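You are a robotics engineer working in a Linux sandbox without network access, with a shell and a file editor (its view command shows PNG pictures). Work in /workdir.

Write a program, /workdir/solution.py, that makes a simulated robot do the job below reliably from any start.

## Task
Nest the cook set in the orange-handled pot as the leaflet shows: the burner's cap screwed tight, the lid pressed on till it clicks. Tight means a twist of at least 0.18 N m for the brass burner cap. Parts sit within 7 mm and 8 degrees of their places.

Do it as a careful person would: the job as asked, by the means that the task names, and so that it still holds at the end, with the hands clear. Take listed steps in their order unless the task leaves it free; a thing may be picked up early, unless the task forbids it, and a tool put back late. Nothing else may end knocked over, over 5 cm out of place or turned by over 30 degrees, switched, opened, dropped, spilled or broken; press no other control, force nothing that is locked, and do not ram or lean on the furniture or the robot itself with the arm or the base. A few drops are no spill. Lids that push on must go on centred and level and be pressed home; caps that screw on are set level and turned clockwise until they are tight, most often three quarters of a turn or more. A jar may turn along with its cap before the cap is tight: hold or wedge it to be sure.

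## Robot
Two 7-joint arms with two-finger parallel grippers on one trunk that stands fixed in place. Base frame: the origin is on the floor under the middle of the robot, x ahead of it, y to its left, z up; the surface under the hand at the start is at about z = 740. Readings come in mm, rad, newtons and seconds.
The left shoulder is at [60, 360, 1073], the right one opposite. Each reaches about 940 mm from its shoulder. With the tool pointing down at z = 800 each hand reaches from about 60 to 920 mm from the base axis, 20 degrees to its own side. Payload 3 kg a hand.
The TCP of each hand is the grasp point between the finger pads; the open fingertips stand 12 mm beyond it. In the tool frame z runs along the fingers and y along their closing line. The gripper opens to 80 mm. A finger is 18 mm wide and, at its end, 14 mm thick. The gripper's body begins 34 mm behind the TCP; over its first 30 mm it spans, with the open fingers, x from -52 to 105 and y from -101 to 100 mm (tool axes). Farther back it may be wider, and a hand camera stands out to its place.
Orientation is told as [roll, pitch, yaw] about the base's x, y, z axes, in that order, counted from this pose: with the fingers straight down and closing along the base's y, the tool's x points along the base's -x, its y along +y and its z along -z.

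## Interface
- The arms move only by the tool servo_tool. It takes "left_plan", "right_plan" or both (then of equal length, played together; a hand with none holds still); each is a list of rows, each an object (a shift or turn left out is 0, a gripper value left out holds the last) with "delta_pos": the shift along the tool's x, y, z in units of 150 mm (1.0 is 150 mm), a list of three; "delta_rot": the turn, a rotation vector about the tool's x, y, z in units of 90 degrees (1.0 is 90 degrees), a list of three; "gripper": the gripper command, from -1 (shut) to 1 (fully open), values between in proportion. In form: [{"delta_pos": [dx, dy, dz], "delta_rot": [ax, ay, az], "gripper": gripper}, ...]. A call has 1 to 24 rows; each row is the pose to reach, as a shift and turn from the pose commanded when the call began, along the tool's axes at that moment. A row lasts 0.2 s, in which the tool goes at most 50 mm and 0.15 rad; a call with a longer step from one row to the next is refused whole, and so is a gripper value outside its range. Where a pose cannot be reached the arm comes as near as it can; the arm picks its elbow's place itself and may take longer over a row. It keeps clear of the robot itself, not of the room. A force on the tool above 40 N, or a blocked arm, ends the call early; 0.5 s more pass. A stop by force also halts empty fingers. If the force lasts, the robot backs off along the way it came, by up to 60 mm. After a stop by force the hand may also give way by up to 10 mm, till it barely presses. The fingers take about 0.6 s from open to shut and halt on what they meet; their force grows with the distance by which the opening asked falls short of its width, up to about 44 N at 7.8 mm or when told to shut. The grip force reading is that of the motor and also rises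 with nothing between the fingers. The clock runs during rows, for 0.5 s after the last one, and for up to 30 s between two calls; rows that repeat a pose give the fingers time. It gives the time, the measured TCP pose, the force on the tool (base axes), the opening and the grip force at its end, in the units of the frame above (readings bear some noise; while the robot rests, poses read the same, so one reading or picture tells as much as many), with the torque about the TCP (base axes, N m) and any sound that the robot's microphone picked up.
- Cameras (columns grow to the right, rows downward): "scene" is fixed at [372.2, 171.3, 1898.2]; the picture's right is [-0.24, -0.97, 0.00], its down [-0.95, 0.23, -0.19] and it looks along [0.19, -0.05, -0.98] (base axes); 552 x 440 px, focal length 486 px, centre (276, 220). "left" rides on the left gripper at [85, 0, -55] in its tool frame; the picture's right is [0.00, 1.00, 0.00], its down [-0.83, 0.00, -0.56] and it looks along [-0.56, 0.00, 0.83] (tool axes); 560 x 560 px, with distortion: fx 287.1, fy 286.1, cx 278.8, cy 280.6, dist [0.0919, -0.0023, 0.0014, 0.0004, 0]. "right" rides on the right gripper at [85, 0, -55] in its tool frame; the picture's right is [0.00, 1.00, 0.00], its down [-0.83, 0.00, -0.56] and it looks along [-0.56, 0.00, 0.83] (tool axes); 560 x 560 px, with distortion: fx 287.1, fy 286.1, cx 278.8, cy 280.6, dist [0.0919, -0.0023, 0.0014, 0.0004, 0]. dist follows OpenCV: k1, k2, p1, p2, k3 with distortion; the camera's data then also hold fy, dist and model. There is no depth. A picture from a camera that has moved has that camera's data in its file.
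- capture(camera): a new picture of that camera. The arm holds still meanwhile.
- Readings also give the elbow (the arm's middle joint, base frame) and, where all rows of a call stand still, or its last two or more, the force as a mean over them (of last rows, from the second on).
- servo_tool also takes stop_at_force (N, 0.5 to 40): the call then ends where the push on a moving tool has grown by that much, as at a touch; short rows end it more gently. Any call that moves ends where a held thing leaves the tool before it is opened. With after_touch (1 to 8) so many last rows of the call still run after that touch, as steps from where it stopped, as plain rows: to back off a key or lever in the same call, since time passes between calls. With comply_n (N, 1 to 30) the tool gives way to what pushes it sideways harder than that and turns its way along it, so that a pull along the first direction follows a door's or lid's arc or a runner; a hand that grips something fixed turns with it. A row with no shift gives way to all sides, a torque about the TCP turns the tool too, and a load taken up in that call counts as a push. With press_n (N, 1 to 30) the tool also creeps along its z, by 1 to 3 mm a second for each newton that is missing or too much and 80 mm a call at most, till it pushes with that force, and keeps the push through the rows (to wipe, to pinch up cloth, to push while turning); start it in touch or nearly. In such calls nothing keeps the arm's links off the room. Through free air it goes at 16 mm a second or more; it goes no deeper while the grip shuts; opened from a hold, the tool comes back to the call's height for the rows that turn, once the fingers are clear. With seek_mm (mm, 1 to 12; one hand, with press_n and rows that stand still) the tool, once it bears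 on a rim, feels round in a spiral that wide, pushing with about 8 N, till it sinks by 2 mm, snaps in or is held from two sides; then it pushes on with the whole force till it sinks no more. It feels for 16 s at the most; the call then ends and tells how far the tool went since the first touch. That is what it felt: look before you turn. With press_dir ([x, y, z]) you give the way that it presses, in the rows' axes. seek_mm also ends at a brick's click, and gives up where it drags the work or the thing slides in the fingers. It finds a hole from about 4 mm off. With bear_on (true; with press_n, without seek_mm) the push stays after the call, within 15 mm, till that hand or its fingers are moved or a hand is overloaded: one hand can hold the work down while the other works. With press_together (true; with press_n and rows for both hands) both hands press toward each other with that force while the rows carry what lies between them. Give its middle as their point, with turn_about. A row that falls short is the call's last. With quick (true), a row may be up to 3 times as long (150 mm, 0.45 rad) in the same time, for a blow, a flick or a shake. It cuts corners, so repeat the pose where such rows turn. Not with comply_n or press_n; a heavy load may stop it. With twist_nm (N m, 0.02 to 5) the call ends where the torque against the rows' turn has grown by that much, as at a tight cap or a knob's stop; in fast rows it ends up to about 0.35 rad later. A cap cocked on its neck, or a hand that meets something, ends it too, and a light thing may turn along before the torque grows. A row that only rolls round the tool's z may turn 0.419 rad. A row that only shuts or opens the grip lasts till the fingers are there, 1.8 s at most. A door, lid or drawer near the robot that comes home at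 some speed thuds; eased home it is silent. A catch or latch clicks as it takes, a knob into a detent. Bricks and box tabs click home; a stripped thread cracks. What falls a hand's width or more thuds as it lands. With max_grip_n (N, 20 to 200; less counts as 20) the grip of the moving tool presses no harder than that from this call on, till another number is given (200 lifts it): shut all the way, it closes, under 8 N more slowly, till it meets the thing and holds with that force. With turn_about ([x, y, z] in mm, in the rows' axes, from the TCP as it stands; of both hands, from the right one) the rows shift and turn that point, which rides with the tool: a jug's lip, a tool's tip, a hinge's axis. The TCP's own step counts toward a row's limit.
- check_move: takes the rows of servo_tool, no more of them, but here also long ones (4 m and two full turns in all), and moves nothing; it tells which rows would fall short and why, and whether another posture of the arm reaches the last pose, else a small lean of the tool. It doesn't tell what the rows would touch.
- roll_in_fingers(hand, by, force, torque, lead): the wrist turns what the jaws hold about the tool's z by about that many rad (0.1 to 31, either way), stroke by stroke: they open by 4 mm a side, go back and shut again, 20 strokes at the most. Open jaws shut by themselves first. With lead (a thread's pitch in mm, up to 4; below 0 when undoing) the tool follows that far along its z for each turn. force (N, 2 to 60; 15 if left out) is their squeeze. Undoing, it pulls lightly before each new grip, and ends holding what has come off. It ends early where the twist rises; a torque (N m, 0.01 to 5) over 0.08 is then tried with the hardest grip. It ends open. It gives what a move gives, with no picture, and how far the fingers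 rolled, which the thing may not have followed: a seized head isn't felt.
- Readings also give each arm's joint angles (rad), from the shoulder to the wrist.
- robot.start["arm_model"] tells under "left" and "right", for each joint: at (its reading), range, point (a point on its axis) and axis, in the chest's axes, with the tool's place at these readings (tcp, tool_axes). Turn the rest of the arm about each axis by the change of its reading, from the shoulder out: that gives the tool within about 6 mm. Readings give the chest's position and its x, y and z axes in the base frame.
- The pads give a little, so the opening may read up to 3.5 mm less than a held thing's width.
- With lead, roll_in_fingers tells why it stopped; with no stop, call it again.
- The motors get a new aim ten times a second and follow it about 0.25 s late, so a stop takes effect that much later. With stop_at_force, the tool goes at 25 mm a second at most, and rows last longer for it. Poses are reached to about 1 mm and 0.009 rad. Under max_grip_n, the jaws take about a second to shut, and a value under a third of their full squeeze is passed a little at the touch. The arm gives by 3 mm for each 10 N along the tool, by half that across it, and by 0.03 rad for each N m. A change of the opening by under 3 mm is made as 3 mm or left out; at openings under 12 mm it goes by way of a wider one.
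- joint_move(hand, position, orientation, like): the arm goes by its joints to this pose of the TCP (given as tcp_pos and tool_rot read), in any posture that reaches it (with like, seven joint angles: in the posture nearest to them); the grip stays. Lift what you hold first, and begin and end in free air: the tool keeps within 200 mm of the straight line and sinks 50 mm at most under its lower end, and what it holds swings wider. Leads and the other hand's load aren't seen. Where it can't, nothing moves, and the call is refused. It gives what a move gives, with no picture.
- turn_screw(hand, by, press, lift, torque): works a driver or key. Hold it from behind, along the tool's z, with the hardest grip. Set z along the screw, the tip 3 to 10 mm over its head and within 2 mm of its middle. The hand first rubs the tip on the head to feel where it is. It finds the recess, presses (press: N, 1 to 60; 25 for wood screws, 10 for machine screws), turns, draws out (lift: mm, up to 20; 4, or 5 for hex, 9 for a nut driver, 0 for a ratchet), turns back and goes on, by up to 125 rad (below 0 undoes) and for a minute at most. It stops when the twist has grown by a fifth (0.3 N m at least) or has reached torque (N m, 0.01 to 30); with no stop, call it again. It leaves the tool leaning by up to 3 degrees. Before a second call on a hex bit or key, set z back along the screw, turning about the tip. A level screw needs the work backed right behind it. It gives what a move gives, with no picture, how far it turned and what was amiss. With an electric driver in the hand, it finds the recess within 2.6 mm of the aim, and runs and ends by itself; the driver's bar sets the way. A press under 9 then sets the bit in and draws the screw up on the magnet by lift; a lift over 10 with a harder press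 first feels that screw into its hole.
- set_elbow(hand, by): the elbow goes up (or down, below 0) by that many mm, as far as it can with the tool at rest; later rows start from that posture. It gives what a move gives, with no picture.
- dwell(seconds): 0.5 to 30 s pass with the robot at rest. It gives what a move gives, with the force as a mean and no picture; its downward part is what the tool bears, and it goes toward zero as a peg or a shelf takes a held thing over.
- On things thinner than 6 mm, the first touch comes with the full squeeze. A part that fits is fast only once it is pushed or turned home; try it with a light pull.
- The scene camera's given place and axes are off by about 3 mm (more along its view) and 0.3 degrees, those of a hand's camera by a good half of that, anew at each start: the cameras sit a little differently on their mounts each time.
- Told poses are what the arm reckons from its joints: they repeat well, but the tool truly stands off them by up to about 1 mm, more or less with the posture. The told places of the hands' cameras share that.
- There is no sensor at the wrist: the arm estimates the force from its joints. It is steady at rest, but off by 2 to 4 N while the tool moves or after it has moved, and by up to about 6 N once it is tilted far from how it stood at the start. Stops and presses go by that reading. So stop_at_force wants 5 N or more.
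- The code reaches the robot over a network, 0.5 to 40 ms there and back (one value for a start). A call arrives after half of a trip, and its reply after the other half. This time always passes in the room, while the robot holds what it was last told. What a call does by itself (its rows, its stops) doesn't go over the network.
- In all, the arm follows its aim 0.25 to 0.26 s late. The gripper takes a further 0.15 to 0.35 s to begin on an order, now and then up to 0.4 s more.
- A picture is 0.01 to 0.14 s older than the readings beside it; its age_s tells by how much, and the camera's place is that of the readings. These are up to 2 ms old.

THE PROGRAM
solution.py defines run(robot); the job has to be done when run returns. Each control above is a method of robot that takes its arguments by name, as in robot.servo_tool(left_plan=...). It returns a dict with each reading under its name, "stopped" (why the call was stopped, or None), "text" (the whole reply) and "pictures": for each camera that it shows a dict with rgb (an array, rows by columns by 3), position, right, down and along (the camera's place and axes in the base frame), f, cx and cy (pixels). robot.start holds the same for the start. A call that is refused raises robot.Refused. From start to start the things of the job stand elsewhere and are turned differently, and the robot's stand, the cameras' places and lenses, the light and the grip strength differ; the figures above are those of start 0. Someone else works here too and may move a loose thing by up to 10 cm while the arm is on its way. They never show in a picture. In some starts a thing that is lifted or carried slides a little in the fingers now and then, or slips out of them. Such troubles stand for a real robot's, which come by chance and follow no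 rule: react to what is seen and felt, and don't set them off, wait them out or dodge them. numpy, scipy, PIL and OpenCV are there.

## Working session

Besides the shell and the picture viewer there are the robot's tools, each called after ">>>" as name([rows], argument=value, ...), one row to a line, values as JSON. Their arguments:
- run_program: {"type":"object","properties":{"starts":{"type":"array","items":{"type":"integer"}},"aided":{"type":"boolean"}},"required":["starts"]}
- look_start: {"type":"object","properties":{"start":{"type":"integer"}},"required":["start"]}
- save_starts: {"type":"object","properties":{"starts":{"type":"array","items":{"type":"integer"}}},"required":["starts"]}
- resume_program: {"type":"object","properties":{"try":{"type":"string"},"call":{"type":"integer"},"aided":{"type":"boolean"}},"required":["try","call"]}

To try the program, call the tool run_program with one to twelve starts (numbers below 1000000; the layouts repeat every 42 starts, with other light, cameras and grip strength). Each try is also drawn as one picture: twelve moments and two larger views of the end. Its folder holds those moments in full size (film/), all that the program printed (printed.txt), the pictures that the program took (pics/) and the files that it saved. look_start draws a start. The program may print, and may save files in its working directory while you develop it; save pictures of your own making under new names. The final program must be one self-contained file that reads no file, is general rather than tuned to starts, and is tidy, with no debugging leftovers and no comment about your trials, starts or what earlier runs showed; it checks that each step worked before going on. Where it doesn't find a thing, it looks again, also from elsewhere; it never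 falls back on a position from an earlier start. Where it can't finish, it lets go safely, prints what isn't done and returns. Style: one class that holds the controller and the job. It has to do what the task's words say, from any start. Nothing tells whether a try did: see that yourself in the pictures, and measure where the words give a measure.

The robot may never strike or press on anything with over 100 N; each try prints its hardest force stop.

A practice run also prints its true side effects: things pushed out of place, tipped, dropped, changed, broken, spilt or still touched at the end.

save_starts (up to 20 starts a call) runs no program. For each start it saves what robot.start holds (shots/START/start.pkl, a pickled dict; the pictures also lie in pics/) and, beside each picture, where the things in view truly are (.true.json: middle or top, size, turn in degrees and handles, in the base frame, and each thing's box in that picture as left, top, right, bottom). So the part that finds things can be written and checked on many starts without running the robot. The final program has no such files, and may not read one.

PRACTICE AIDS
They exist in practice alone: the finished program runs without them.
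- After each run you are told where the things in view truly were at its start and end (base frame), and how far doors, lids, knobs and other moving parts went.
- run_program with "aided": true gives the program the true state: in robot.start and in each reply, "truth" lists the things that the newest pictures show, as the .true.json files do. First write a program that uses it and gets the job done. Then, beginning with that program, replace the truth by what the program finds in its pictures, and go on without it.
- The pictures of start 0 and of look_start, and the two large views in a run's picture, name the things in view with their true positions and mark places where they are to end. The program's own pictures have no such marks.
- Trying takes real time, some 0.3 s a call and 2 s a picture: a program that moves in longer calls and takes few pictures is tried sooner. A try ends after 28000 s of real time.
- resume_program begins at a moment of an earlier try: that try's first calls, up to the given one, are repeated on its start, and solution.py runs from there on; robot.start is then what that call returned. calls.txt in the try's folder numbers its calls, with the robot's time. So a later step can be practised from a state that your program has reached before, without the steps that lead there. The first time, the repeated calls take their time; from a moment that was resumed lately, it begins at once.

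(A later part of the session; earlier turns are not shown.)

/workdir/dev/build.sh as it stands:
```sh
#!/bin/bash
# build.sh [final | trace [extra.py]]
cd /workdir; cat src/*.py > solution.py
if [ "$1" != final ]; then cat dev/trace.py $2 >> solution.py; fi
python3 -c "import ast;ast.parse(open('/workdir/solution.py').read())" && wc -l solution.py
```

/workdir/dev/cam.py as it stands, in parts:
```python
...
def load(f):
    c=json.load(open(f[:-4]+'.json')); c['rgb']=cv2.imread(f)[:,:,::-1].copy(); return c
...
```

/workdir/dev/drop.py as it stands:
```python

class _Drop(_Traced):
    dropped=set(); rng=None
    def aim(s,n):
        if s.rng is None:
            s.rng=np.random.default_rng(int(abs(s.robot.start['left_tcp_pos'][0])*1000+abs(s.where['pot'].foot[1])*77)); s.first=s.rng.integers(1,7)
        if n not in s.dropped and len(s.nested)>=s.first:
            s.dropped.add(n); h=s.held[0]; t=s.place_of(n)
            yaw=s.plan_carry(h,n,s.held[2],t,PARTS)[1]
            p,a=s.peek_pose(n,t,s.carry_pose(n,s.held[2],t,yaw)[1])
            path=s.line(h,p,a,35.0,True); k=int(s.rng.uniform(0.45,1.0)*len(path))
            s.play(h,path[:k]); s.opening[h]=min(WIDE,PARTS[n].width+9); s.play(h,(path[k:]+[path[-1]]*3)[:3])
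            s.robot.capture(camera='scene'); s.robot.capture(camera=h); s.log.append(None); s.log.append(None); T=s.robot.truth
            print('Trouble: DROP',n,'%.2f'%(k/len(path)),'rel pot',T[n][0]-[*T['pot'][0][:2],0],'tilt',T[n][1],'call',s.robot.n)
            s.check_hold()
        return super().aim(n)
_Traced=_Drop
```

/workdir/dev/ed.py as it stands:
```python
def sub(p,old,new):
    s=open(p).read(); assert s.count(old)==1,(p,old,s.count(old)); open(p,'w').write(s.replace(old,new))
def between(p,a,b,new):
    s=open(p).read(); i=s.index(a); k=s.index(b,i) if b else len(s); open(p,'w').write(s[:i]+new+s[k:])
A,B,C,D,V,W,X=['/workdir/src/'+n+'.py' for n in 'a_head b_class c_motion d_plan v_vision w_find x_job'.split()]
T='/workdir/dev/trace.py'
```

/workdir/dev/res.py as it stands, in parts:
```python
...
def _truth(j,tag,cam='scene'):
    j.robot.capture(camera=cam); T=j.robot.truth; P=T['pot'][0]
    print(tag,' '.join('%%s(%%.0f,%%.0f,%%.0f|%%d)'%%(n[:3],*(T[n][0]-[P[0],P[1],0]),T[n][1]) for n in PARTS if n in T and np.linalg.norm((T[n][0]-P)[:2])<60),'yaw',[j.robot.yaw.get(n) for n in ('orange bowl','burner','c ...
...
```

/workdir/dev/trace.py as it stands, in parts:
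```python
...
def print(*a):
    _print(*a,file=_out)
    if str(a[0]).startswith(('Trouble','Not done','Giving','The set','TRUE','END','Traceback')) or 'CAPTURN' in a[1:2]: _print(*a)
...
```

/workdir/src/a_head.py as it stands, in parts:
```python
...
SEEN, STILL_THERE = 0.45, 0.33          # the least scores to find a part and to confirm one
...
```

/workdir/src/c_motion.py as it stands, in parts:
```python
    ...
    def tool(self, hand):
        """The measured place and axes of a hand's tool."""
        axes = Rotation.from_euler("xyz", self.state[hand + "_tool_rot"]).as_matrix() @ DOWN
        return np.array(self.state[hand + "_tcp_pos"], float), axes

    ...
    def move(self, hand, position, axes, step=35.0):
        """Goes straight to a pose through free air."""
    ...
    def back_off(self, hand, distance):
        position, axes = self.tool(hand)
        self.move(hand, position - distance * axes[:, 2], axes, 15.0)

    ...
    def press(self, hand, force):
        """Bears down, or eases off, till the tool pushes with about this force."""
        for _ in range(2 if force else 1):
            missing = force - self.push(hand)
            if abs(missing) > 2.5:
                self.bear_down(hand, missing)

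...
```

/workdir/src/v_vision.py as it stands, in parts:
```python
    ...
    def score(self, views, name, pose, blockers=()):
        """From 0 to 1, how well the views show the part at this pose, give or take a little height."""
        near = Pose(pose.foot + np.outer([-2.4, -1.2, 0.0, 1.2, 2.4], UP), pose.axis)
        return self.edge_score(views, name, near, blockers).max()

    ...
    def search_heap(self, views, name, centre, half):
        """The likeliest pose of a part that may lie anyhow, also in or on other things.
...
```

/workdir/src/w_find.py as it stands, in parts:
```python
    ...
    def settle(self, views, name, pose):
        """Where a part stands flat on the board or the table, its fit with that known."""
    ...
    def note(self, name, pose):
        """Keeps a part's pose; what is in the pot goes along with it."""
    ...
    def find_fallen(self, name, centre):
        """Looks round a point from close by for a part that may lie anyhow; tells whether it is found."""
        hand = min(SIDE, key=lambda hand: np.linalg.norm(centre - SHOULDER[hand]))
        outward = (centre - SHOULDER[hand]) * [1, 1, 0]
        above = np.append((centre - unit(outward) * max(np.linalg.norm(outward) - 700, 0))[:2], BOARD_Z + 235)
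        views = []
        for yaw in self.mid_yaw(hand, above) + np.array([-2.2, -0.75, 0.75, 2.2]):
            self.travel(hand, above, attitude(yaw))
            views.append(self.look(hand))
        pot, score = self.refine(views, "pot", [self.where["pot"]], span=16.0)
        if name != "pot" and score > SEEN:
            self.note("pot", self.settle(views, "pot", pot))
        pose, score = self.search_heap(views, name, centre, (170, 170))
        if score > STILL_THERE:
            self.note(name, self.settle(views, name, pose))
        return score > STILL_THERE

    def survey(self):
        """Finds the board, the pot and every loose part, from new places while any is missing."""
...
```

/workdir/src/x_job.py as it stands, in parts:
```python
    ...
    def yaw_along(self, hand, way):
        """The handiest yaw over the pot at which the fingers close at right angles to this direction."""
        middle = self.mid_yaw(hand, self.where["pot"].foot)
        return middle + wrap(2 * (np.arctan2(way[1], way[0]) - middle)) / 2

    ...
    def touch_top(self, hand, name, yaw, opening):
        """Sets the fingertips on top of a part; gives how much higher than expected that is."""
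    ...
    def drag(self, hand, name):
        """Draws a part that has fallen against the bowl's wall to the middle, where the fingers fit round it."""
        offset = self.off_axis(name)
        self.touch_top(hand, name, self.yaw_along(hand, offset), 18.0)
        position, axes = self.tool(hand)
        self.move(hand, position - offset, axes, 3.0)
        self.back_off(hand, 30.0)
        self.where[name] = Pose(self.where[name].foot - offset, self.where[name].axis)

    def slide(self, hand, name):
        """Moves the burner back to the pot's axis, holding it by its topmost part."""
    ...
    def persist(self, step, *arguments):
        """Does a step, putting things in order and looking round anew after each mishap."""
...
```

```bash
cd /workdir
python3 - <<'E'
import sys; sys.path.insert(0,'dev')
from ed import *
sub(W,'''        pose, score = self.search_heap(views, name, centre, (170, 170))
        if score > STILL_THERE:
            self.note(name, self.settle(views, name, pose))
        return score > STILL_THERE
''','''        pose, agreement = self.search_heap(views, name, centre, (170, 170))
        found = agreement > 0.25 and self.score(views, name, pose) > SEEN + 0.1
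        if found:
            self.note(name, self.settle(views, name, pose))
        return found
''')
E
cat > dev/body_fallen.py <<'E'
def _body(j):
    j.under_way=[k for k,w in j.where.items() if abs(w.foot[2]-855)<.01][0]
    name=j.under_way
    if 'cap' in j.nested: j.undone.remove('tighten the cap')
    j.survey()
    j.persist(j.nest,name)
    j.persist(j.true_up)
    _truth(j,'TRUE end')
E
for s in 56 58 60 62 63 61; do echo == $s; grep -n "DROP\|FALLEN" runs/030_start$s/trace.txt | head -12; python3 - <<E
import json
L=[x for x in json.load(open('runs/030_start$s/log.json')) if x]
print([ (x['call'],[k for k,w in x['where'].items() if abs(w[0][2]-855)<.01]) for x in L if any(abs(w[0][2]-855)<.01 for w in x['where'].values())][:24])
E
done
```

```text
== 56
10:Trouble: DROP inner pot 0.80 rel pot [122.6 -44.8 826. ] tilt 48 call 53
14:[63 136s] FALLEN inner pot True [664.4 -56.2 802.2] t47.3 err [-0.9 -0.1  0.6] T48
33:Trouble: DROP green bowl 0.89 rel pot [ 62.6  29.2 866. ] tilt 0 call 114
37:[125 270s] FALLEN green bowl True [629.5   6.8 834.3] t1.6 err [ 0.8 -0.5 -1.2] T0
52:Trouble: DROP orange bowl 0.94 rel pot [ 54.6 -30.8 862. ] tilt 0 call 166
56:[176 366s] FALLEN orange bowl True [620.2 -52.2 835.8] t0.7 err [-0.6 -0.4  0.3] T0
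69:Trouble: DROP burner 0.90 rel pot [ -5.4 -25.8 790. ] tilt 180 call 210
73:[221 461s] FALLEN burner False [573.2  17.6 855. ] t0.0 err [12.2 64.6 84. ] T180
76:[246 536s] FALLEN burner False [573.2  17.6 855. ] t0.0 err [12.2 64.6 84. ] T180
78:[257 572s] FALLEN burner False [573.2  17.6 855. ] t0.0 err [12.2 64.6 84. ] T180
81:[282 642s] FALLEN burner False [573.2  17.6 855. ] t0.0 err [12.2 64.6 84. ] T180
83:[293 680s] FALLEN burner False [573.2  17.6 855. ] t0.0 err [12.2 64.6 84. ] T180
[(57, ['inner pot']), (59, ['inner pot']), (61, ['inner pot']), (63, ['inner pot']), (119, ['green bowl']), (121, ['green bowl']), (123, ['green bowl']), (125, ['green bowl']), (170, ['orange bowl']), (172, ['orange bowl']), (174, ['orange bowl']), (176, ['orange bowl']), (215, ['burner']), (217, ['burner']), (219, ['burner']), (221, ['burner']), (223, ['burner']), (225, ['burner']), (227, ['burner']), (229, ['burner']), (232, ['burner']), (234, ['burner']), (236, ['burner']), (238, ['burner'])]
== 58
27:Trouble: DROP orange bowl 0.89 rel pot [ 56.9 -26.  862. ] tilt 0 call 93
31:[102 198s] FALLEN orange bowl True [653.5   9.6 835.3] t0.3 err [ 0.6 -0.5 -0.2] T0
44:Trouble: DROP burner 0.78 rel pot [ 15.9  16.  790. ] tilt 180 call 133
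48:[142 266s] FALLEN burner False [564.8  13.6 855. ] t0.0 err [-47.2 -38.4  84. ] T180
51:[169 353s] FALLEN burner False [564.8  13.6 855. ] t0.0 err [-47.2 -38.4  84. ] T180
53:[178 384s] FALLEN burner False [564.8  13.6 855. ] t0.0 err [-47.2 -38.4  84. ] T180
56:[205 464s] FALLEN burner False [564.8  13.6 855. ] t0.0 err [-47.2 -38.4  84. ] T180
58:[214 495s] FALLEN burner False [564.8  13.6 855. ] t0.0 err [-47.2 -38.4  84. ] T180
61:[241 569s] FALLEN burner False [564.8  13.6 855. ] t0.0 err [-47.2 -38.4  84. ] T180
63:[250 600s] FALLEN burner False [564.8  13.6 855. ] t0.0 err [-47.2 -38.4  84. ] T180
66:[259 630s] FALLEN burner False [564.8  13.6 855. ] t0.0 err [-47.2 -38.4  84. ] T180
69:[286 717s] FALLEN burner False [564.8  13.6 855. ] t0.0 err [-47.2 -38.4  84. ] T180
[(96, ['orange bowl']), (98, ['orange bowl']), (100, ['orange bowl']), (102, ['orange bowl']), (136, ['burner']), (138, ['burner']), (140, ['burner']), (142, ['burner']), (144, ['burner']), (146, ['burner']), (148, ['burner']), (150, ['burner']), (153, ['burner']), (155, ['burner']), (157, ['burner']), (159, ['burner']), (163, ['burner']), (165, ['burner']), (167, ['burner']), (169, ['burner']), (172, ['burner']), (174, ['burner']), (176, ['burner']), (178, ['burner'])]
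== 60
17:Trouble: DROP green bowl 0.50 rel pot [   0.4 -116.1  821. ] tilt 67 call 75
21:[84 169s] FALLEN green bowl True [ 646.  -206.8  808.8] t66.2 err [ 0.2 -0.6  1.1] T66
42:Trouble: DROP orange bowl 0.89 rel pot [ 28.4 -56.1 862. ] tilt 0 call 142
46:[153 298s] FALLEN orange bowl True [ 684.8 -172.7  836.1] t1.2 err [-0.2  0.8  0.6] T0
65:Trouble: DROP burner 0.56 rel pot [-24.6  -7.1 790. ] tilt 180 call 199
69:[209 395s] FALLEN burner False [647.8 -80.9 855. ] t0.0 err [15.8 44.1 84. ] T180
72:[236 477s] FALLEN burner False [647.8 -80.9 855. ] t0.0 err [15.8 44.1 84. ] T180
74:[245 508s] FALLEN burner False [647.8 -80.9 855. ] t0.0 err [15.8 44.1 84. ] T180
77:[272 583s] FALLEN burner False [647.8 -80.9 855. ] t0.0 err [15.8 44.1 84. ] T180
79:[281 613s] FALLEN burner False [647.8 -80.9 855. ] t0.0 err [15.8 44.1 84. ] T180
82:[308 689s] FALLEN burner False [647.8 -80.9 855. ] t0.0 err [15.8 44.1 84. ] T180
84:[317 721s] FALLEN burner False [647.8 -80.9 855. ] t0.0 err [15.8 44.1 84. ] T180
[(78, ['green bowl']), (80, ['green bowl']), (82, ['green bowl']), (84, ['green bowl']), (147, ['orange bowl']), (149, ['orange bowl']), (151, ['orange bowl']), (153, ['orange bowl']), (203, ['burner']), (205, ['burner']), (207, ['burner']), (209, ['burner']), (213, ['burner']), (215, ['burner']), (217, ['burner']), (219, ['burner']), (222, ['burner']), (224, ['burner']), (226, ['burner']), (228, ['burner']), (230, ['burner']), (232, ['burner']), (234, ['burner']), (236, ['burner'])]
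== 62
9:Trouble: DROP inner pot 0.60 rel pot [ 50.5  12.6 870. ] tilt 0 call 54
13:[65 136s] FALLEN inner pot True [ 685.7 -105.2  835.7] t0.5 err [ 0.5 -0.9  0.2] T0
26:Trouble: DROP green bowl 0.56 rel pot [ 54.5 -13.4 866. ] tilt 0 call 100
30:[109 224s] FALLEN green bowl True [ 688.8 -129.5  836. ] t0.7 err [-0.4  0.2  0.4] T0
44:Trouble: DROP orange bowl 0.69 rel pot [ 71.5  11.6 862. ] tilt 0 call 143
48:[154 313s] FALLEN orange bowl True [ 707.4 -103.2  833.7] t3.1 err [ 0.5  0.7 -1.9] T0
65:Trouble: DROP burner 0.50 rel pot [146.5 -23.4 774. ] tilt 180 call 200
69:[209 404s] FALLEN burner False [658.7 -88.8 855. ] t0.0 err [-122.3   51.2  100. ] T180
72:[236 487s] FALLEN burner False [658.7 -88.8 855. ] t0.0 err [-122.3   51.2  100. ] T180
74:[245 518s] FALLEN burner False [658.7 -88.8 855. ] t0.0 err [-122.3   51.2  100. ] T180
77:[272 592s] FALLEN burner False [658.7 -88.8 855. ] t0.0 err [-122.3   51.2  100. ] T180
79:[281 623s] FALLEN burner False [658.7 -88.8 855. ] t0.0 err [-122.3   51.2  100. ] T180
[(59, ['inner pot']), (61, ['inner pot']), (63, ['inner pot']), (65, ['inner pot']), (103, ['green bowl']), (105, ['green bowl']), (107, ['green bowl']), (109, ['green bowl']), (148, ['orange bowl']), (150, ['orange bowl']), (152, ['orange bowl']), (154, ['orange bowl']), (203, ['burner']), (205, ['burner']), (207, ['burner']), (209, ['burner']), (213, ['burner']), (215, ['burner']), (217, ['burner']), (219, ['burner']), (222, ['burner']), (224, ['burner']), (226, ['burner']), (228, ['burner'])]
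== 63
9:Trouble: DROP inner pot 0.70 rel pot [ 66.5 -21.6 870. ] tilt 0 call 53
13:[63 134s] FALLEN inner pot True [608.3 -48.1 836.9] t0.3 err [ 0.1 -0.1  1.4] T0
29:Trouble: DROP green bowl 0.50 rel pot [149.5   0.4 816. ] tilt 89 call 102
33:[113 235s] FALLEN green bowl True [660.5 -25.9 816.2] t89.3 err [-0.   1.3  0.6] T89
38:[142 314s] FALLEN green bowl True [662.2 -28.  815.9] t89.4 err [ 1.7 -1.   0.2] T89
43:[173 394s] FALLEN green bowl True [661.9 -28.  816.2] t89.7 err [ 1.4 -0.9  0.4] T89
48:[204 476s] FALLEN green bowl True [662.1 -28.  815.9] t89.5 err [ 1.6 -1.   0.2] T89
[(57, ['inner pot']), (59, ['inner pot']), (61, ['inner pot']), (63, ['inner pot']), (107, ['green bowl']), (109, ['green bowl']), (111, ['green bowl']), (113, ['green bowl'])]
== 61
52:Trouble: DROP cap 0.58 rel pot [ 36.8 -14.1 825. ] tilt 23 call 175
56:[186 344s] FALLEN cap False [616.  58. 855.] t0.0 err [-14.   36.   36.5] T23
59:[213 420s] FALLEN cap False [616.  58. 855.] t0.0 err [-14.   36.   36.5] T23
61:[222 449s] FALLEN cap False [616.  58. 855.] t0.0 err [-14.   36.   36.5] T23
64:[249 523s] FALLEN cap False [616.  58. 855.] t0.0 err [-14.   36.   36.5] T23
66:[258 551s] FALLEN cap False [616.  58. 855.] t0.0 err [-14.   36.   36.5] T23
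69:[285 619s] FALLEN cap False [616.  58. 855.] t0.0 err [-14.   36.   36.5] T23
71:[294 647s] FALLEN cap False [616.  58. 855.] t0.0 err [-14.   36.   36.5] T23
74:[303 675s] FALLEN cap False [616.  58. 855.] t0.0 err [-14.   36.   36.5] T23
77:[330 759s] FALLEN cap False [616.  58. 855.] t0.0 err [-14.   36.   36.5] T23
79:[339 790s] FALLEN cap False [616.  58. 855.] t0.0 err [-14.   36.   36.5] T23
82:[366 865s] FALLEN cap False [616.  58. 855.] t0.0 err [-14.   36.   36.5] T23
[(180, ['cap']), (182, ['cap']), (184, ['cap']), (186, ['cap']), (188, ['cap']), (190, ['cap']), (192, ['cap']), (194, ['cap']), (197, ['cap']), (199, ['cap']), (201, ['cap']), (203, ['cap']), (207, ['cap']), (209, ['cap']), (211, ['cap']), (213, ['cap']), (216, ['cap']), (218, ['cap']), (220, ['cap']), (222, ['cap']), (224, ['cap']), (226, ['cap']), (228, ['cap']), (230, ['cap'])]
```

```bash
cd /workdir; python3 dev/res.py 030_start62 209 dev/body_fallen.py
```

```text
1525 solution.py
```

>>> resume_program(try="030_start62", call=209, aided=true)

```text
start 62: the program ran to its end; ended at 548 s after 67 calls; force stops 0; side effects: none; picture: runs/032_start62/film.png
truly, at the start (base frame, mm): orange-handled pot middle [631.0, -117.0, 795.0], turned -83.0 degrees; bright inner pot middle [627.0, 55.0, 790.0], turned -89.0 degrees; green camp bowl middle [624.0, -296.0, 786.0], turned -157.0 degrees; orange camp bowl middle [839.0, 219.0, 782.0], turned 29.0 degrees; brass spirit burner middle [812.0, -212.0, 774.0], turned -129.0 degrees; black simmer ring middle [797.0, -86.0, 761.0], turned 13.0 degrees; red windshield middle [668.0, 335.0, 776.0], turned -112.0 degrees; brass burner cap middle [828.0, -305.0, 761.0], turned 100.0 degrees; cook set lid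 middle [802.0, -516.0, 769.0], turned -136.0 degrees; cook set board middle [715.0, -118.0, 747.0], turned -90.0 degrees
truly, at the end (base frame, mm): orange-handled pot middle [631.0, -117.0, 795.0], turned -83.0 degrees; bright inner pot middle [634.0, -115.0, 793.0], turned -93.0 degrees; green camp bowl middle [633.0, -116.0, 793.0], turned -144.0 degrees; orange camp bowl middle [634.0, -116.0, 793.0], turned 6.0 degrees; brass spirit burner middle [635.0, -117.0, 790.0], turned -83.0 degrees; black simmer ring middle [797.0, -85.0, 761.0], turned 13.0 degrees; red windshield middle [668.0, 335.0, 776.0], turned -112.0 degrees; brass burner cap middle [828.0, -305.0, 761.0], turned 100.0 degrees; cook set lid middle [802.0, -516.0, 769.0], turned -136.0 degrees; cook set board middle [715.0, -118.0, 747.0], turned -90.0 degrees; cook set leaflet middle [1002.0, -84.0, 873.0], turned -90.0 degrees
TRUE end pot(0,0,795|0) inn(-0,2,793|0) gre(-1,1,793|0) ora(-0,1,793|0) bur(1,-0,790|0) yaw [6.0, -83.0, 100.0]
TRUE inn(-0,2) gre(-1,1) ora(-0,1) bur(1,-0)
END calls 276 pics 18 clock 547 cpu 21 q3 2.5
```

```bash
cd /workdir; cat runs/032_start62/trace.txt
```

```text
[209 404s] UNTANGLE right [-2.1 -0.5  2.5  1.7  0.3  1.1 -3.2]
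[217 422s] UNTANGLE right [-0.4  0.6  1.   1.7 -0.6  1.1 -1.2]
[222 434s]  heap [ 780.7 -140.2  794.7] t176.7 0.65
[222 434s] FALLEN burner True [ 780.7 -140.2  794.7] t176.7 err [-1.4 -0.4  1.7] T180
[241 474s] survey {'pot': '[ 636.7 -118.   755. ] t0.0', 'cap': '[ 829.  -306.6  755. ] t0.0', 'ring': '[798.9 -85.9 755. ] t0.0', 'windshield': '[667.3 330.1 752.2] t16.0', 'lid': '[ 803.  -516.1  755. ] t0.0', 'burner': '[ 780.7 -140.2  794.7] t176.7'}
[241 474s] GRIP burner right yaw 0.40 side 1 slant 0.00 True 0.4
[243 484s]  locate burner [ 782.4 -140.1  791.4] t177.9 off 3.7 sc 0.91 err [ 1.  -0.6 -1.6] T180
[245 486s]  locate burner [ 782.2 -140.1  792. ] t178.1 off 0.6 sc 0.91 err [ 0.8 -0.5 -1. ] T180
[249 494s] TURNOVER
[253 502s]  load burner was [-0.2 -0.1  5.4] t179.8 now [-1.9  0.4  6.1] t178.4 sc 0.69 gap 57.8 err [-0.7  1.4  3.4] T88
[259 518s]  handed [('left', [0.045, 0.374, 0.211, 2.21, 1.73, 1.349, -1.03]), ('right', [-1.145, 1.389, 1.396, 2.33, 0.545, 0.471, -2.15])]
[259 518s] UNTANGLE right [-1.1  1.4  1.4  2.3  0.5  0.5 -2.1]
[265 532s]  load burner was [-0.3 -0.5 41.9] t0.3 now [ 1.6  2.1 42.4] t2.8 sc 0.87 gap 45.4 err [0.1 2.2 1. ] T3
[265 532s]  nest pot(0.0,0.0|0.86) ora(-0.8,-0.3|0.95) 
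[268 541s]  release over aim [0.5 0.3 1.3] F [-0.7 -1.9  3.3] gap 45.4 grip 43.7
[273 546s]  locate pot [ 635.  -117.3  755. ] t0.0 off 1.8 sc 0.80 err [ 0.5 -0.7  0. ] T0
[273 546s] SEAT burner True sc 0.91 err [-0.   0.5  0. ] T0
[275 547s]  locate pot [ 634.7 -115.3  755. ] t0.0 off 2.0 sc 0.86 err [0.2 1.3 0. ] T0
[275 547s]  nest inn(-0.9,0.7|0.95) gre(-1.8,-0.1|0.94) ora(-0.7,-0.5|0.94) bur(0.4,-1.1|0.91) TRUE inn(-0,2) gre(-1,1) ora(-0,1) bur(1,-0)
TRUE end pot(0,0,795|0) inn(-0,2,793|0) gre(-1,1,793|0) ora(-0,1,793|0) bur(1,-0,790|0) yaw [6.0, -83.0, 100.0]
TRUE inn(-0,2) gre(-1,1) ora(-0,1) bur(1,-0)
END calls 276 pics 18 clock 547 cpu 21 q3 2.5
```

View /workdir/runs/032_start62/film.png

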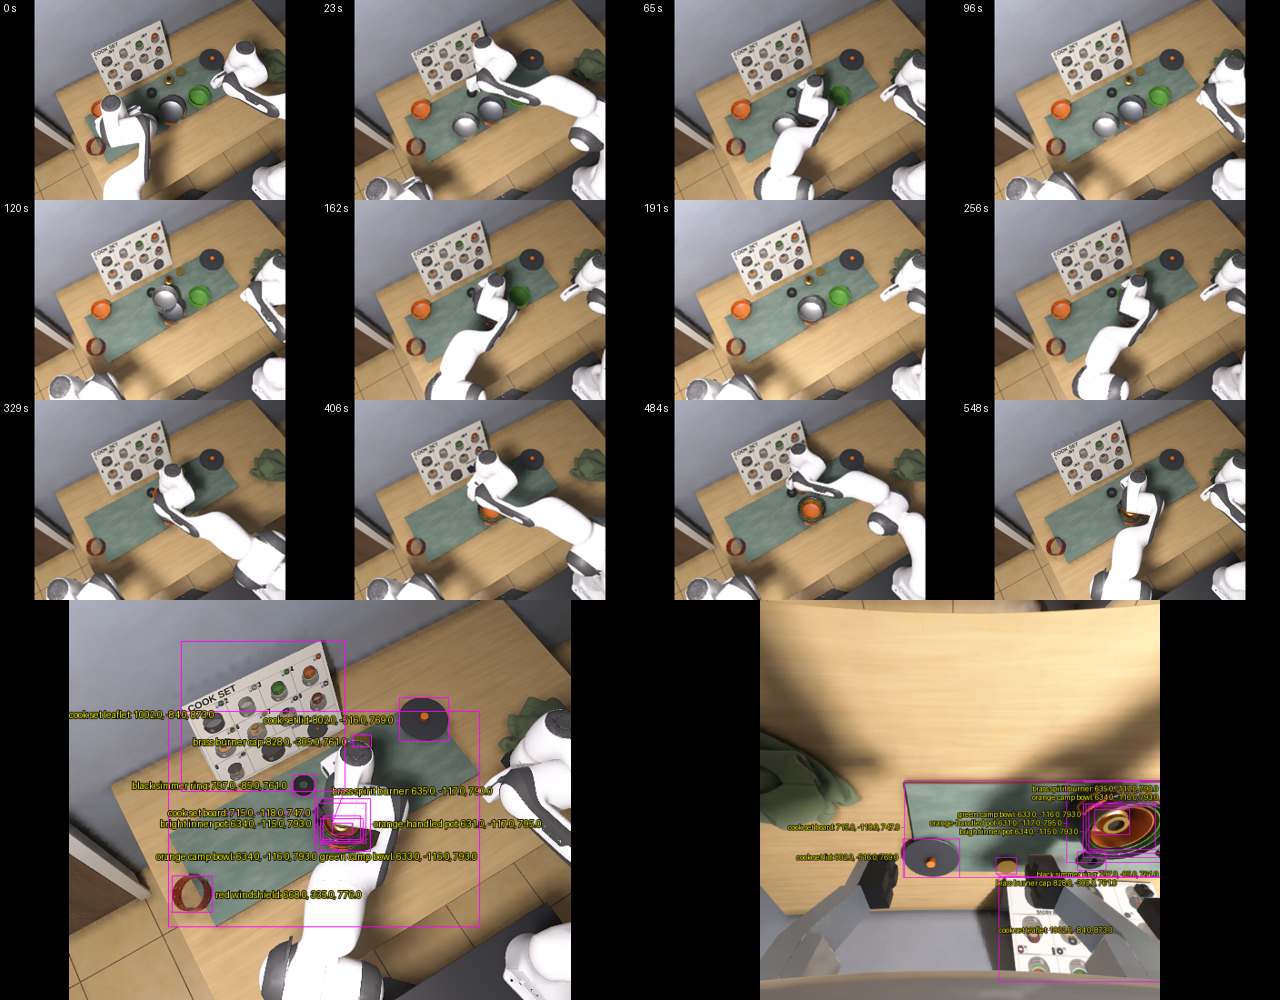

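```bash
cd /workdir; python3 dev/res.py 030_start58 142 dev/body_fallen.py
```

```text
1525 solution.py
```

>>> resume_program(try="030_start58", call=142, aided=true)

```text
start 58: the program ran to its end; ended at 617 s after 152 calls; force stops 0; side effects: none; picture: runs/033_start58/film.png
truly, at the start (base frame, mm): orange-handled pot middle [599.0, 38.0, 795.0], turned 125.0 degrees; bright inner pot middle [519.0, 237.0, 790.0], turned 12.0 degrees; green camp bowl middle [602.0, -153.0, 786.0], turned -89.0 degrees; orange camp bowl middle [721.0, 449.0, 782.0], turned -15.0 degrees; brass spirit burner middle [766.0, 12.0, 774.0], turned 0.0 degrees; black simmer ring middle [706.0, 208.0, 761.0], turned 171.0 degrees; red windshield middle [556.0, 421.0, 779.0], turned 82.0 degrees; brass burner cap middle [789.0, -108.0, 761.0], turned -39.0 degrees; cook set lid middle [721.0, -334.0, 769.0], turned 30.0 degrees; cook set board middle [658.0, 33.0, 747.0], turned -89.0 degrees
truly, at the end (base frame, mm): orange-handled pot middle [599.0, 38.0, 795.0], turned 124.0 degrees; bright inner pot middle [596.0, 36.0, 793.0], turned 1.0 degrees; green camp bowl middle [597.0, 38.0, 793.0], turned -77.0 degrees; orange camp bowl middle [597.0, 36.0, 793.0], turned -48.0 degrees; brass spirit burner middle [597.0, 37.0, 790.0], turned 75.0 degrees; black simmer ring middle [706.0, 208.0, 761.0], turned 171.0 degrees; red windshield middle [556.0, 421.0, 779.0], turned 82.0 degrees; brass burner cap middle [789.0, -108.0, 761.0], turned -39.0 degrees; cook set lid middle [721.0, -334.0, 769.0], turned 30.0 degrees; cook set board middle [658.0, 33.0, 747.0], turned -89.0 degrees; cook set leaflet middle [943.0, 40.0, 873.0], turned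 -90.0 degrees
Trouble: the burner could not be gripped
Trouble: the burner is not where it was
TRUE end pot(0,0,795|0) inn(-0,-0,793|0) gre(1,2,793|0) ora(1,-0,793|0) bur(1,1,790|0) yaw [-48.0, 75.0, -39.0]
TRUE inn(-0,-0) gre(1,2) ora(1,-0) bur(1,1)
END calls 294 pics 31 clock 616 cpu 43 q3 1.2
```

```bash
cd /workdir; cat $(ls -d runs/*_start58 | tail -1)/trace.txt
```

```text
[145 277s] UNTANGLE left [-0.3  0.5  1.   1.9 -0.5  1.  -2.7]
[153 295s]  heap [612.8  50.8 808.3] t176.9 0.64
[153 295s] FALLEN burner True [612.8  50.8 808.3] t176.9 err [-0.  -1.8 -0.7] T180
[153 295s] survey {'pot': '[596.3  34.9 755. ] t0.0', 'cap': '[ 785.7 -109.1  755. ] t0.0', 'ring': '[705.7 204.7 755. ] t0.0', 'windshield': '[554.5 419.3 755. ] t0.0', 'lid': '[ 718.5 -334.1  755. ] t0.0', 'burner': '[612.8  50.8 808.3] t176.9'}
[153 295s] DRAG [16.5 16.  -0. ]
[157 318s]   touch at [ 0.7 -0.1 10.3]
[159 323s] GRIP burner right yaw 0.59 side 1 slant 0.00 True 1.9
[163 335s]  locate burner [604.2  45.3 803.4] t175.7 off 13.9 sc 0.59 err [-3.  -2.6 -5.5] T180
[165 336s]  locate burner [609.   49.5 808.2] t177.3 off 8.0 sc 0.94 err [ 0.3 -0.1 -0.7] T180
[167 339s]   touch at [ 2.3  1.5 22.3]
[168 341s] GRIP burner right yaw 3.47 side 1 slant 0.00 True 2.9
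[171 348s]  locate burner [607.8  50.5 807.4] t177.6 off 1.9 sc 0.88 err [-0.5 -0.2 -1.6] T180
[173 350s]  locate burner [607.7  50.5 807.4] t177.6 off 0.1 sc 0.88 err [-0.6 -0.1 -1.6] T180
[175 353s]   touch at [-0.  -0.2 21.3]
[176 355s] GRIP burner left yaw -1.68 side 1 slant 0.00 True 3.1
[176 355s] UNTANGLE right [-0.2  1.   1.1  1.6 -1.   1.1 -2.3]
[181 367s]  locate burner [609.7  49.5 807.9] t176.9 off 2.4 sc 0.91 err [-0.7 -0.5 -1. ] T180
[183 368s]  locate burner [609.7  49.7 808.4] t177.1 off 0.5 sc 0.91 err [-0.7 -0.5 -0.6] T180
[185 371s]   touch at [ 1.6 -1.9 22. ]
[186 373s] GRIP burner right yaw 1.35 side 1 slant 0.00 True 3.1
[189 383s]  locate burner [610.2  52.5 806.7] t178.9 off 3.3 sc 0.95 err [ 0.2  1.1 -2.3] T180
[191 384s]  locate burner [610.1  52.2 807.7] t177.6 off 1.1 sc 0.96 err [ 0.3  0.4 -1.2] T180
[193 387s]   touch at [ 0.6  1.4 21.5]
[194 389s] GRIP burner left yaw -0.01 side 1 slant 0.00 True 3.5
[197 399s]  locate burner [610.8  50.  808.3] t177.1 off 2.3 sc 0.92 err [-0.1 -1.1 -0.7] T180
[199 400s]  locate burner [610.6  50.1 808.6] t177.1 off 0.4 sc 0.95 err [-0.4 -1.1 -0.4] T180
[201 403s]   touch at [ 1.4 -0.8 24.9]
Trouble: the burner could not be gripped
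[205 413s] UNTANGLE left [-0.5  0.7  1.2  1.8 -0.7  1.1 -2.6]
[213 431s]  heap [611.1  50.7 807.7] t176.7 0.64
[213 431s] FALLEN burner True [611.1  50.7 807.7] t176.7 err [ 0.1 -1.8 -1.3] T180
[213 431s] survey {'pot': '[596.7  35.4 755. ] t0.0', 'cap': '[ 785.7 -109.1  755. ] t0.0', 'ring': '[705.7 204.7 755. ] t0.0', 'windshield': '[554.5 419.3 755. ] t0.0', 'lid': '[ 718.5 -334.1  755. ] t0.0', 'burner': '[611.1  50.7 807.7] t176.7'}
[213 431s] DRAG [14.4 15.4 -0. ]
[217 453s]   touch at [ 0.2 -0.5 10.8]
[219 457s] GRIP burner right yaw 3.16 side 1 slant 0.00 True 2.3
Trouble: the burner is not where it was
[235 499s]  heap [610.5  50.5 808.1] t178.2 0.59
[235 499s] FALLEN burner True [610.5  50.5 808.1] t178.2 err [-0.  -0.9 -0.9] T180
[235 499s] survey {'pot': '[596.  35. 755.] t0.0', 'cap': '[ 785.7 -109.1  755. ] t0.0', 'ring': '[705.7 204.7 755. ] t0.0', 'windshield': '[554.5 419.3 755. ] t0.0', 'lid': '[ 718.5 -334.1  755. ] t0.0', 'burner': '[610.5  50.5 808.1] t178.2'}
[235 499s] DRAG [14.4 15.5 -0. ]
[239 521s]   touch at [ 0.3 -0.1 10.9]
[241 525s] GRIP burner left yaw -2.32 side 1 slant 0.30 True 2.6
[244 528s]  locate burner [606.3  48.1 807.3] t177.8 off 16.7 sc 0.91 err [-0.9 -1.6 -1.7] T180
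[246 529s]  locate burner [606.1  47.8 808. ] t177.1 off 0.8 sc 0.94 err [-0.3 -0.5 -1. ] T180
[250 537s] TURNOVER
[253 544s]  load burner was [ 0.1 -0.4  8.1] t162.9 now [ 1.8 -0.7 10. ] t161.9 sc 0.82 gap 57.4 err [ 0.5 -1.   0.6] T89
[259 558s]  handed [('left', [-0.632, 0.335, 0.883, 2.264, 1.391, 0.99, -2.421]), ('right', [0.202, 0.442, 0.035, 2.173, 1.751, 1.436, -1.052])]
[264 570s]  load burner was [ 0.3  0.1 41.4] t0.0 now [ 0.1 -0.5 43.1] t1.0 sc 0.92 gap 45.5 err [ 0.7 -0.1 -0.5] T1
[264 570s]  nest pot(0.0,0.0|0.82) ora(3.2,3.7|0.94) 
[267 579s]  release over aim [-0.1  0.1 -0.2] F [-0.4  3.1  1.1] gap 45.5 grip 32.0
[272 584s] SEAT burner True sc 0.92 err [-0.2 -0.1  0. ] T0
[274 585s]  nest inn(0.4,-0.7|0.95) gre(1.5,1.4|0.94) ora(3.8,3.9|0.94) bur(1.3,1.6|0.92) TRUE inn(-0,-0) gre(1,2) ora(4,4) bur(2,2)
[274 585s]  NUDGE orange bowl
[282 599s]  nest inn(-0.7,-0.1|0.94) gre(0.4,1.7|0.91) ora(-0.4,0.1|0.91) bur(-1.9,-2.1|0.89) TRUE inn(-0,-0) gre(1,2) ora(-0,-0) bur(-1,-2)
[282 599s]  SLIDE burner
[293 616s]  nest inn(0.1,-0.1|0.96) gre(1.1,2.0|0.93) ora(0.6,1.0|0.90) bur(0.1,0.6|0.91) TRUE inn(-0,-0) gre(1,2) ora(1,-0) bur(1,1)
TRUE end pot(0,0,795|0) inn(-0,-0,793|0) gre(1,2,793|0) ora(1,-0,793|0) bur(1,1,790|0) yaw [-48.0, 75.0, -39.0]
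TRUE inn(-0,-0) gre(1,2) ora(1,-0) bur(1,1)
END calls 294 pics 31 clock 616 cpu 43 q3 1.2
```

```bash
cd /workdir; python3 - <<'E'
import sys; sys.path.insert(0,'dev')
from ed import *
sub(X,'''        self.touch_top(hand, name, self.yaw_along(hand, offset), 18.0)
        position, axes = self.tool(hand)
        self.move(hand, position - offset, axes, 3.0)
        self.back_off(hand, 30.0)
''','''        self.touch_top(hand, name, self.yaw_along(hand, offset), 18.0)
        self.press(hand, 8.0)
        position, axes = self.tool(hand)
        self.move(hand, position - offset, axes, 3.0)
        self.press(hand, 0.0)
        self.back_off(hand, 30.0)
''')
E
python3 dev/res.py 030_start60 209 dev/body_fallen.py
```

```text
1527 solution.py
```

>>> resume_program(try="030_start60", call=209, aided=true)

```text
start 60: the program ran to its end; ended at 567 s after 84 calls; force stops 0; side effects: none; picture: runs/034_start60/film.png
truly, at the start (base frame, mm): orange-handled pot middle [655.0, -121.0, 795.0], turned -28.0 degrees; bright inner pot middle [656.0, 66.0, 790.0], turned -89.0 degrees; green camp bowl middle [596.0, -382.0, 786.0], turned 79.0 degrees; orange camp bowl middle [761.0, 292.0, 782.0], turned 93.0 degrees; brass spirit burner middle [818.0, -137.0, 774.0], turned 151.0 degrees; black simmer ring middle [799.0, 70.0, 761.0], turned 11.0 degrees; red windshield middle [621.0, 239.0, 779.0], turned 32.0 degrees; brass burner cap middle [717.0, -268.0, 761.0], turned 4.0 degrees; cook set lid middle [801.0, -527.0, 769.0], turned -112.0 degrees
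truly, at the end (base frame, mm): orange-handled pot middle [655.0, -121.0, 795.0], turned -28.0 degrees; bright inner pot middle [654.0, -120.0, 793.0], turned -129.0 degrees; green camp bowl middle [657.0, -117.0, 793.0], turned 125.0 degrees; orange camp bowl middle [655.0, -118.0, 793.0], turned 34.0 degrees; brass spirit burner middle [656.0, -117.0, 790.0], turned -64.0 degrees; black simmer ring middle [799.0, 70.0, 761.0], turned 11.0 degrees; red windshield middle [621.0, 239.0, 779.0], turned 32.0 degrees; brass burner cap middle [717.0, -268.0, 761.0], turned 4.0 degrees; cook set lid middle [801.0, -527.0, 769.0], turned -112.0 degrees; cook set board middle [715.0, -123.0, 747.0], turned -89.0 degrees; cook set leaflet middle [992.0, -40.0, 873.0], turned -91.0 degrees
TRUE end pot(0,0,795|0) inn(-3,-2,793|0) gre(0,1,793|0) ora(-2,-0,793|0) bur(-1,1,790|0) yaw [34.0, -64.0, 4.0]
TRUE inn(-3,-2) gre(0,1) ora(-2,-0) bur(-1,1)
END calls 293 pics 14 clock 566 cpu 17 q3 2.3
```

```bash
cd /workdir; cut -c1-220 $(ls -d runs/*_start60 | tail -1)/trace.txt
```

```text
[209 395s] UNTANGLE right [-2.  -0.5  2.3  1.7  0.5  1.1 -3.3]
[217 413s] UNTANGLE right [-0.4  0.6  1.   1.7 -0.6  1.1 -1.2]
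[222 425s]  heap [ 630.8 -124.9  809.2] t176.5 0.54
[222 425s] FALLEN burner True [ 630.8 -124.9  809.2] t176.5 err [-0.2  0.7  0.2] T180
[222 425s] survey {'pot': '[ 656.  -117.7  755. ] t0.0', 'cap': '[ 718.7 -266.4  755. ] t0.0', 'ring': '[797.8  69.5 755. ] t0.0', 'windshield': '[620.7 237.9 755. ] t0.0', 'lid': '[ 801.8 -524.2  755. ] t0.0', 'burner':
[222 425s] DRAG [-25.2  -7.2   0. ]
[226 448s]   touch at [1.2 0.1 9.9]
[230 456s] GRIP burner right yaw 1.85 side 1 slant 0.00 True 2.0
[233 461s]  locate burner [ 656.2 -116.2  809.2] t178.0 off 1.5 sc 0.93 err [0.2 1.1 0.2] T180
[235 462s]  locate burner [ 655.3 -115.   806.5] t179.8 off 3.1 sc 0.94 err [-0.8  3.  -2.5] T180
[237 466s]   touch at [ 0.6 -0.  19.2]
[238 467s] GRIP burner left yaw -1.38 side 1 slant 0.00 True 1.9
[242 478s]  locate burner [ 655.9 -118.6  804.9] t179.2 off 4.0 sc 0.82 err [ 0.1 -0.4 -4.1] T180
[244 480s]  locate burner [ 655.6 -117.2  808.4] t177.4 off 3.8 sc 0.85 err [-0.4  1.6 -0.5] T180
[248 488s] TURNOVER
[251 494s]  load burner was [0.1 0.5 5.9] t179.9 now [-2.3 -0.1  5.4] t177.7 sc 0.73 gap 57.8 err [-0.4  0.6  1.2] T87
[257 508s]  handed [('left', [-1.176, 1.529, 1.396, 2.349, 0.26, 0.426, -1.955]), ('right', [0.456, 0.37, -0.216, 2.211, 1.81, 1.459, -1.0])]
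[257 508s] UNTANGLE left [-1.2  1.5  1.4  2.3  0.3  0.4 -2. ]
[263 521s]  load burner was [ 0.2  0.2 41.7] t0.3 now [-0.7 -0.6 40.4] t1.7 sc 0.89 gap 46.0 err [-0.1  0.1  0.6] T2
[263 521s]  nest pot(0.0,0.0|0.86) ora(2.4,2.1|0.92) 
[266 530s]  release over aim [ 0.5 -0.5  0.6] F [ 1.2  0.7 -0.3] gap 46.0 grip 22.0
[271 536s] SEAT burner True sc 0.90 err [0.5 0.6 0. ] T0
[273 537s]  nest inn(-0.2,0.0|0.92) gre(1.8,1.6|0.90) ora(4.1,2.9|0.91) bur(1.6,1.8|0.90) TRUE inn(-2,-2) gre(0,1) ora(2,2) bur(-1,1)
[273 537s]  NUDGE orange bowl
[281 548s]  locate pot [ 656.4 -117.7  755. ] t0.0 off 1.6 sc 0.93 err [-0.3  0.2  0. ] T0
[281 548s]  nest inn(-2.4,-0.6|0.94) gre(-0.1,1.2|0.90) ora(-1.9,0.4|0.90) bur(-3.8,-0.7|0.92) TRUE inn(-3,-2) gre(0,1) ora(-2,-0) bur(-4,-1)
[281 548s]  SLIDE burner
[292 566s]  nest inn(-1.4,-1.2|0.95) gre(0.8,1.0|0.91) ora(-0.9,0.3|0.88) bur(0.2,1.1|0.92) TRUE inn(-3,-2) gre(0,1) ora(-2,-0) bur(-1,1)
TRUE end pot(0,0,795|0) inn(-3,-2,793|0) gre(0,1,793|0) ora(-2,-0,793|0) bur(-1,1,790|0) yaw [34.0, -64.0, 4.0]
TRUE inn(-3,-2) gre(0,1) ora(-2,-0) bur(-1,1)
END calls 293 pics 14 clock 566 cpu 17 q3 2.3
```

```bash
cd /workdir; cp -r src dev/src_ctx6a; dev/build.sh trace dev/drop.py
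```

```text
1516 solution.py
```

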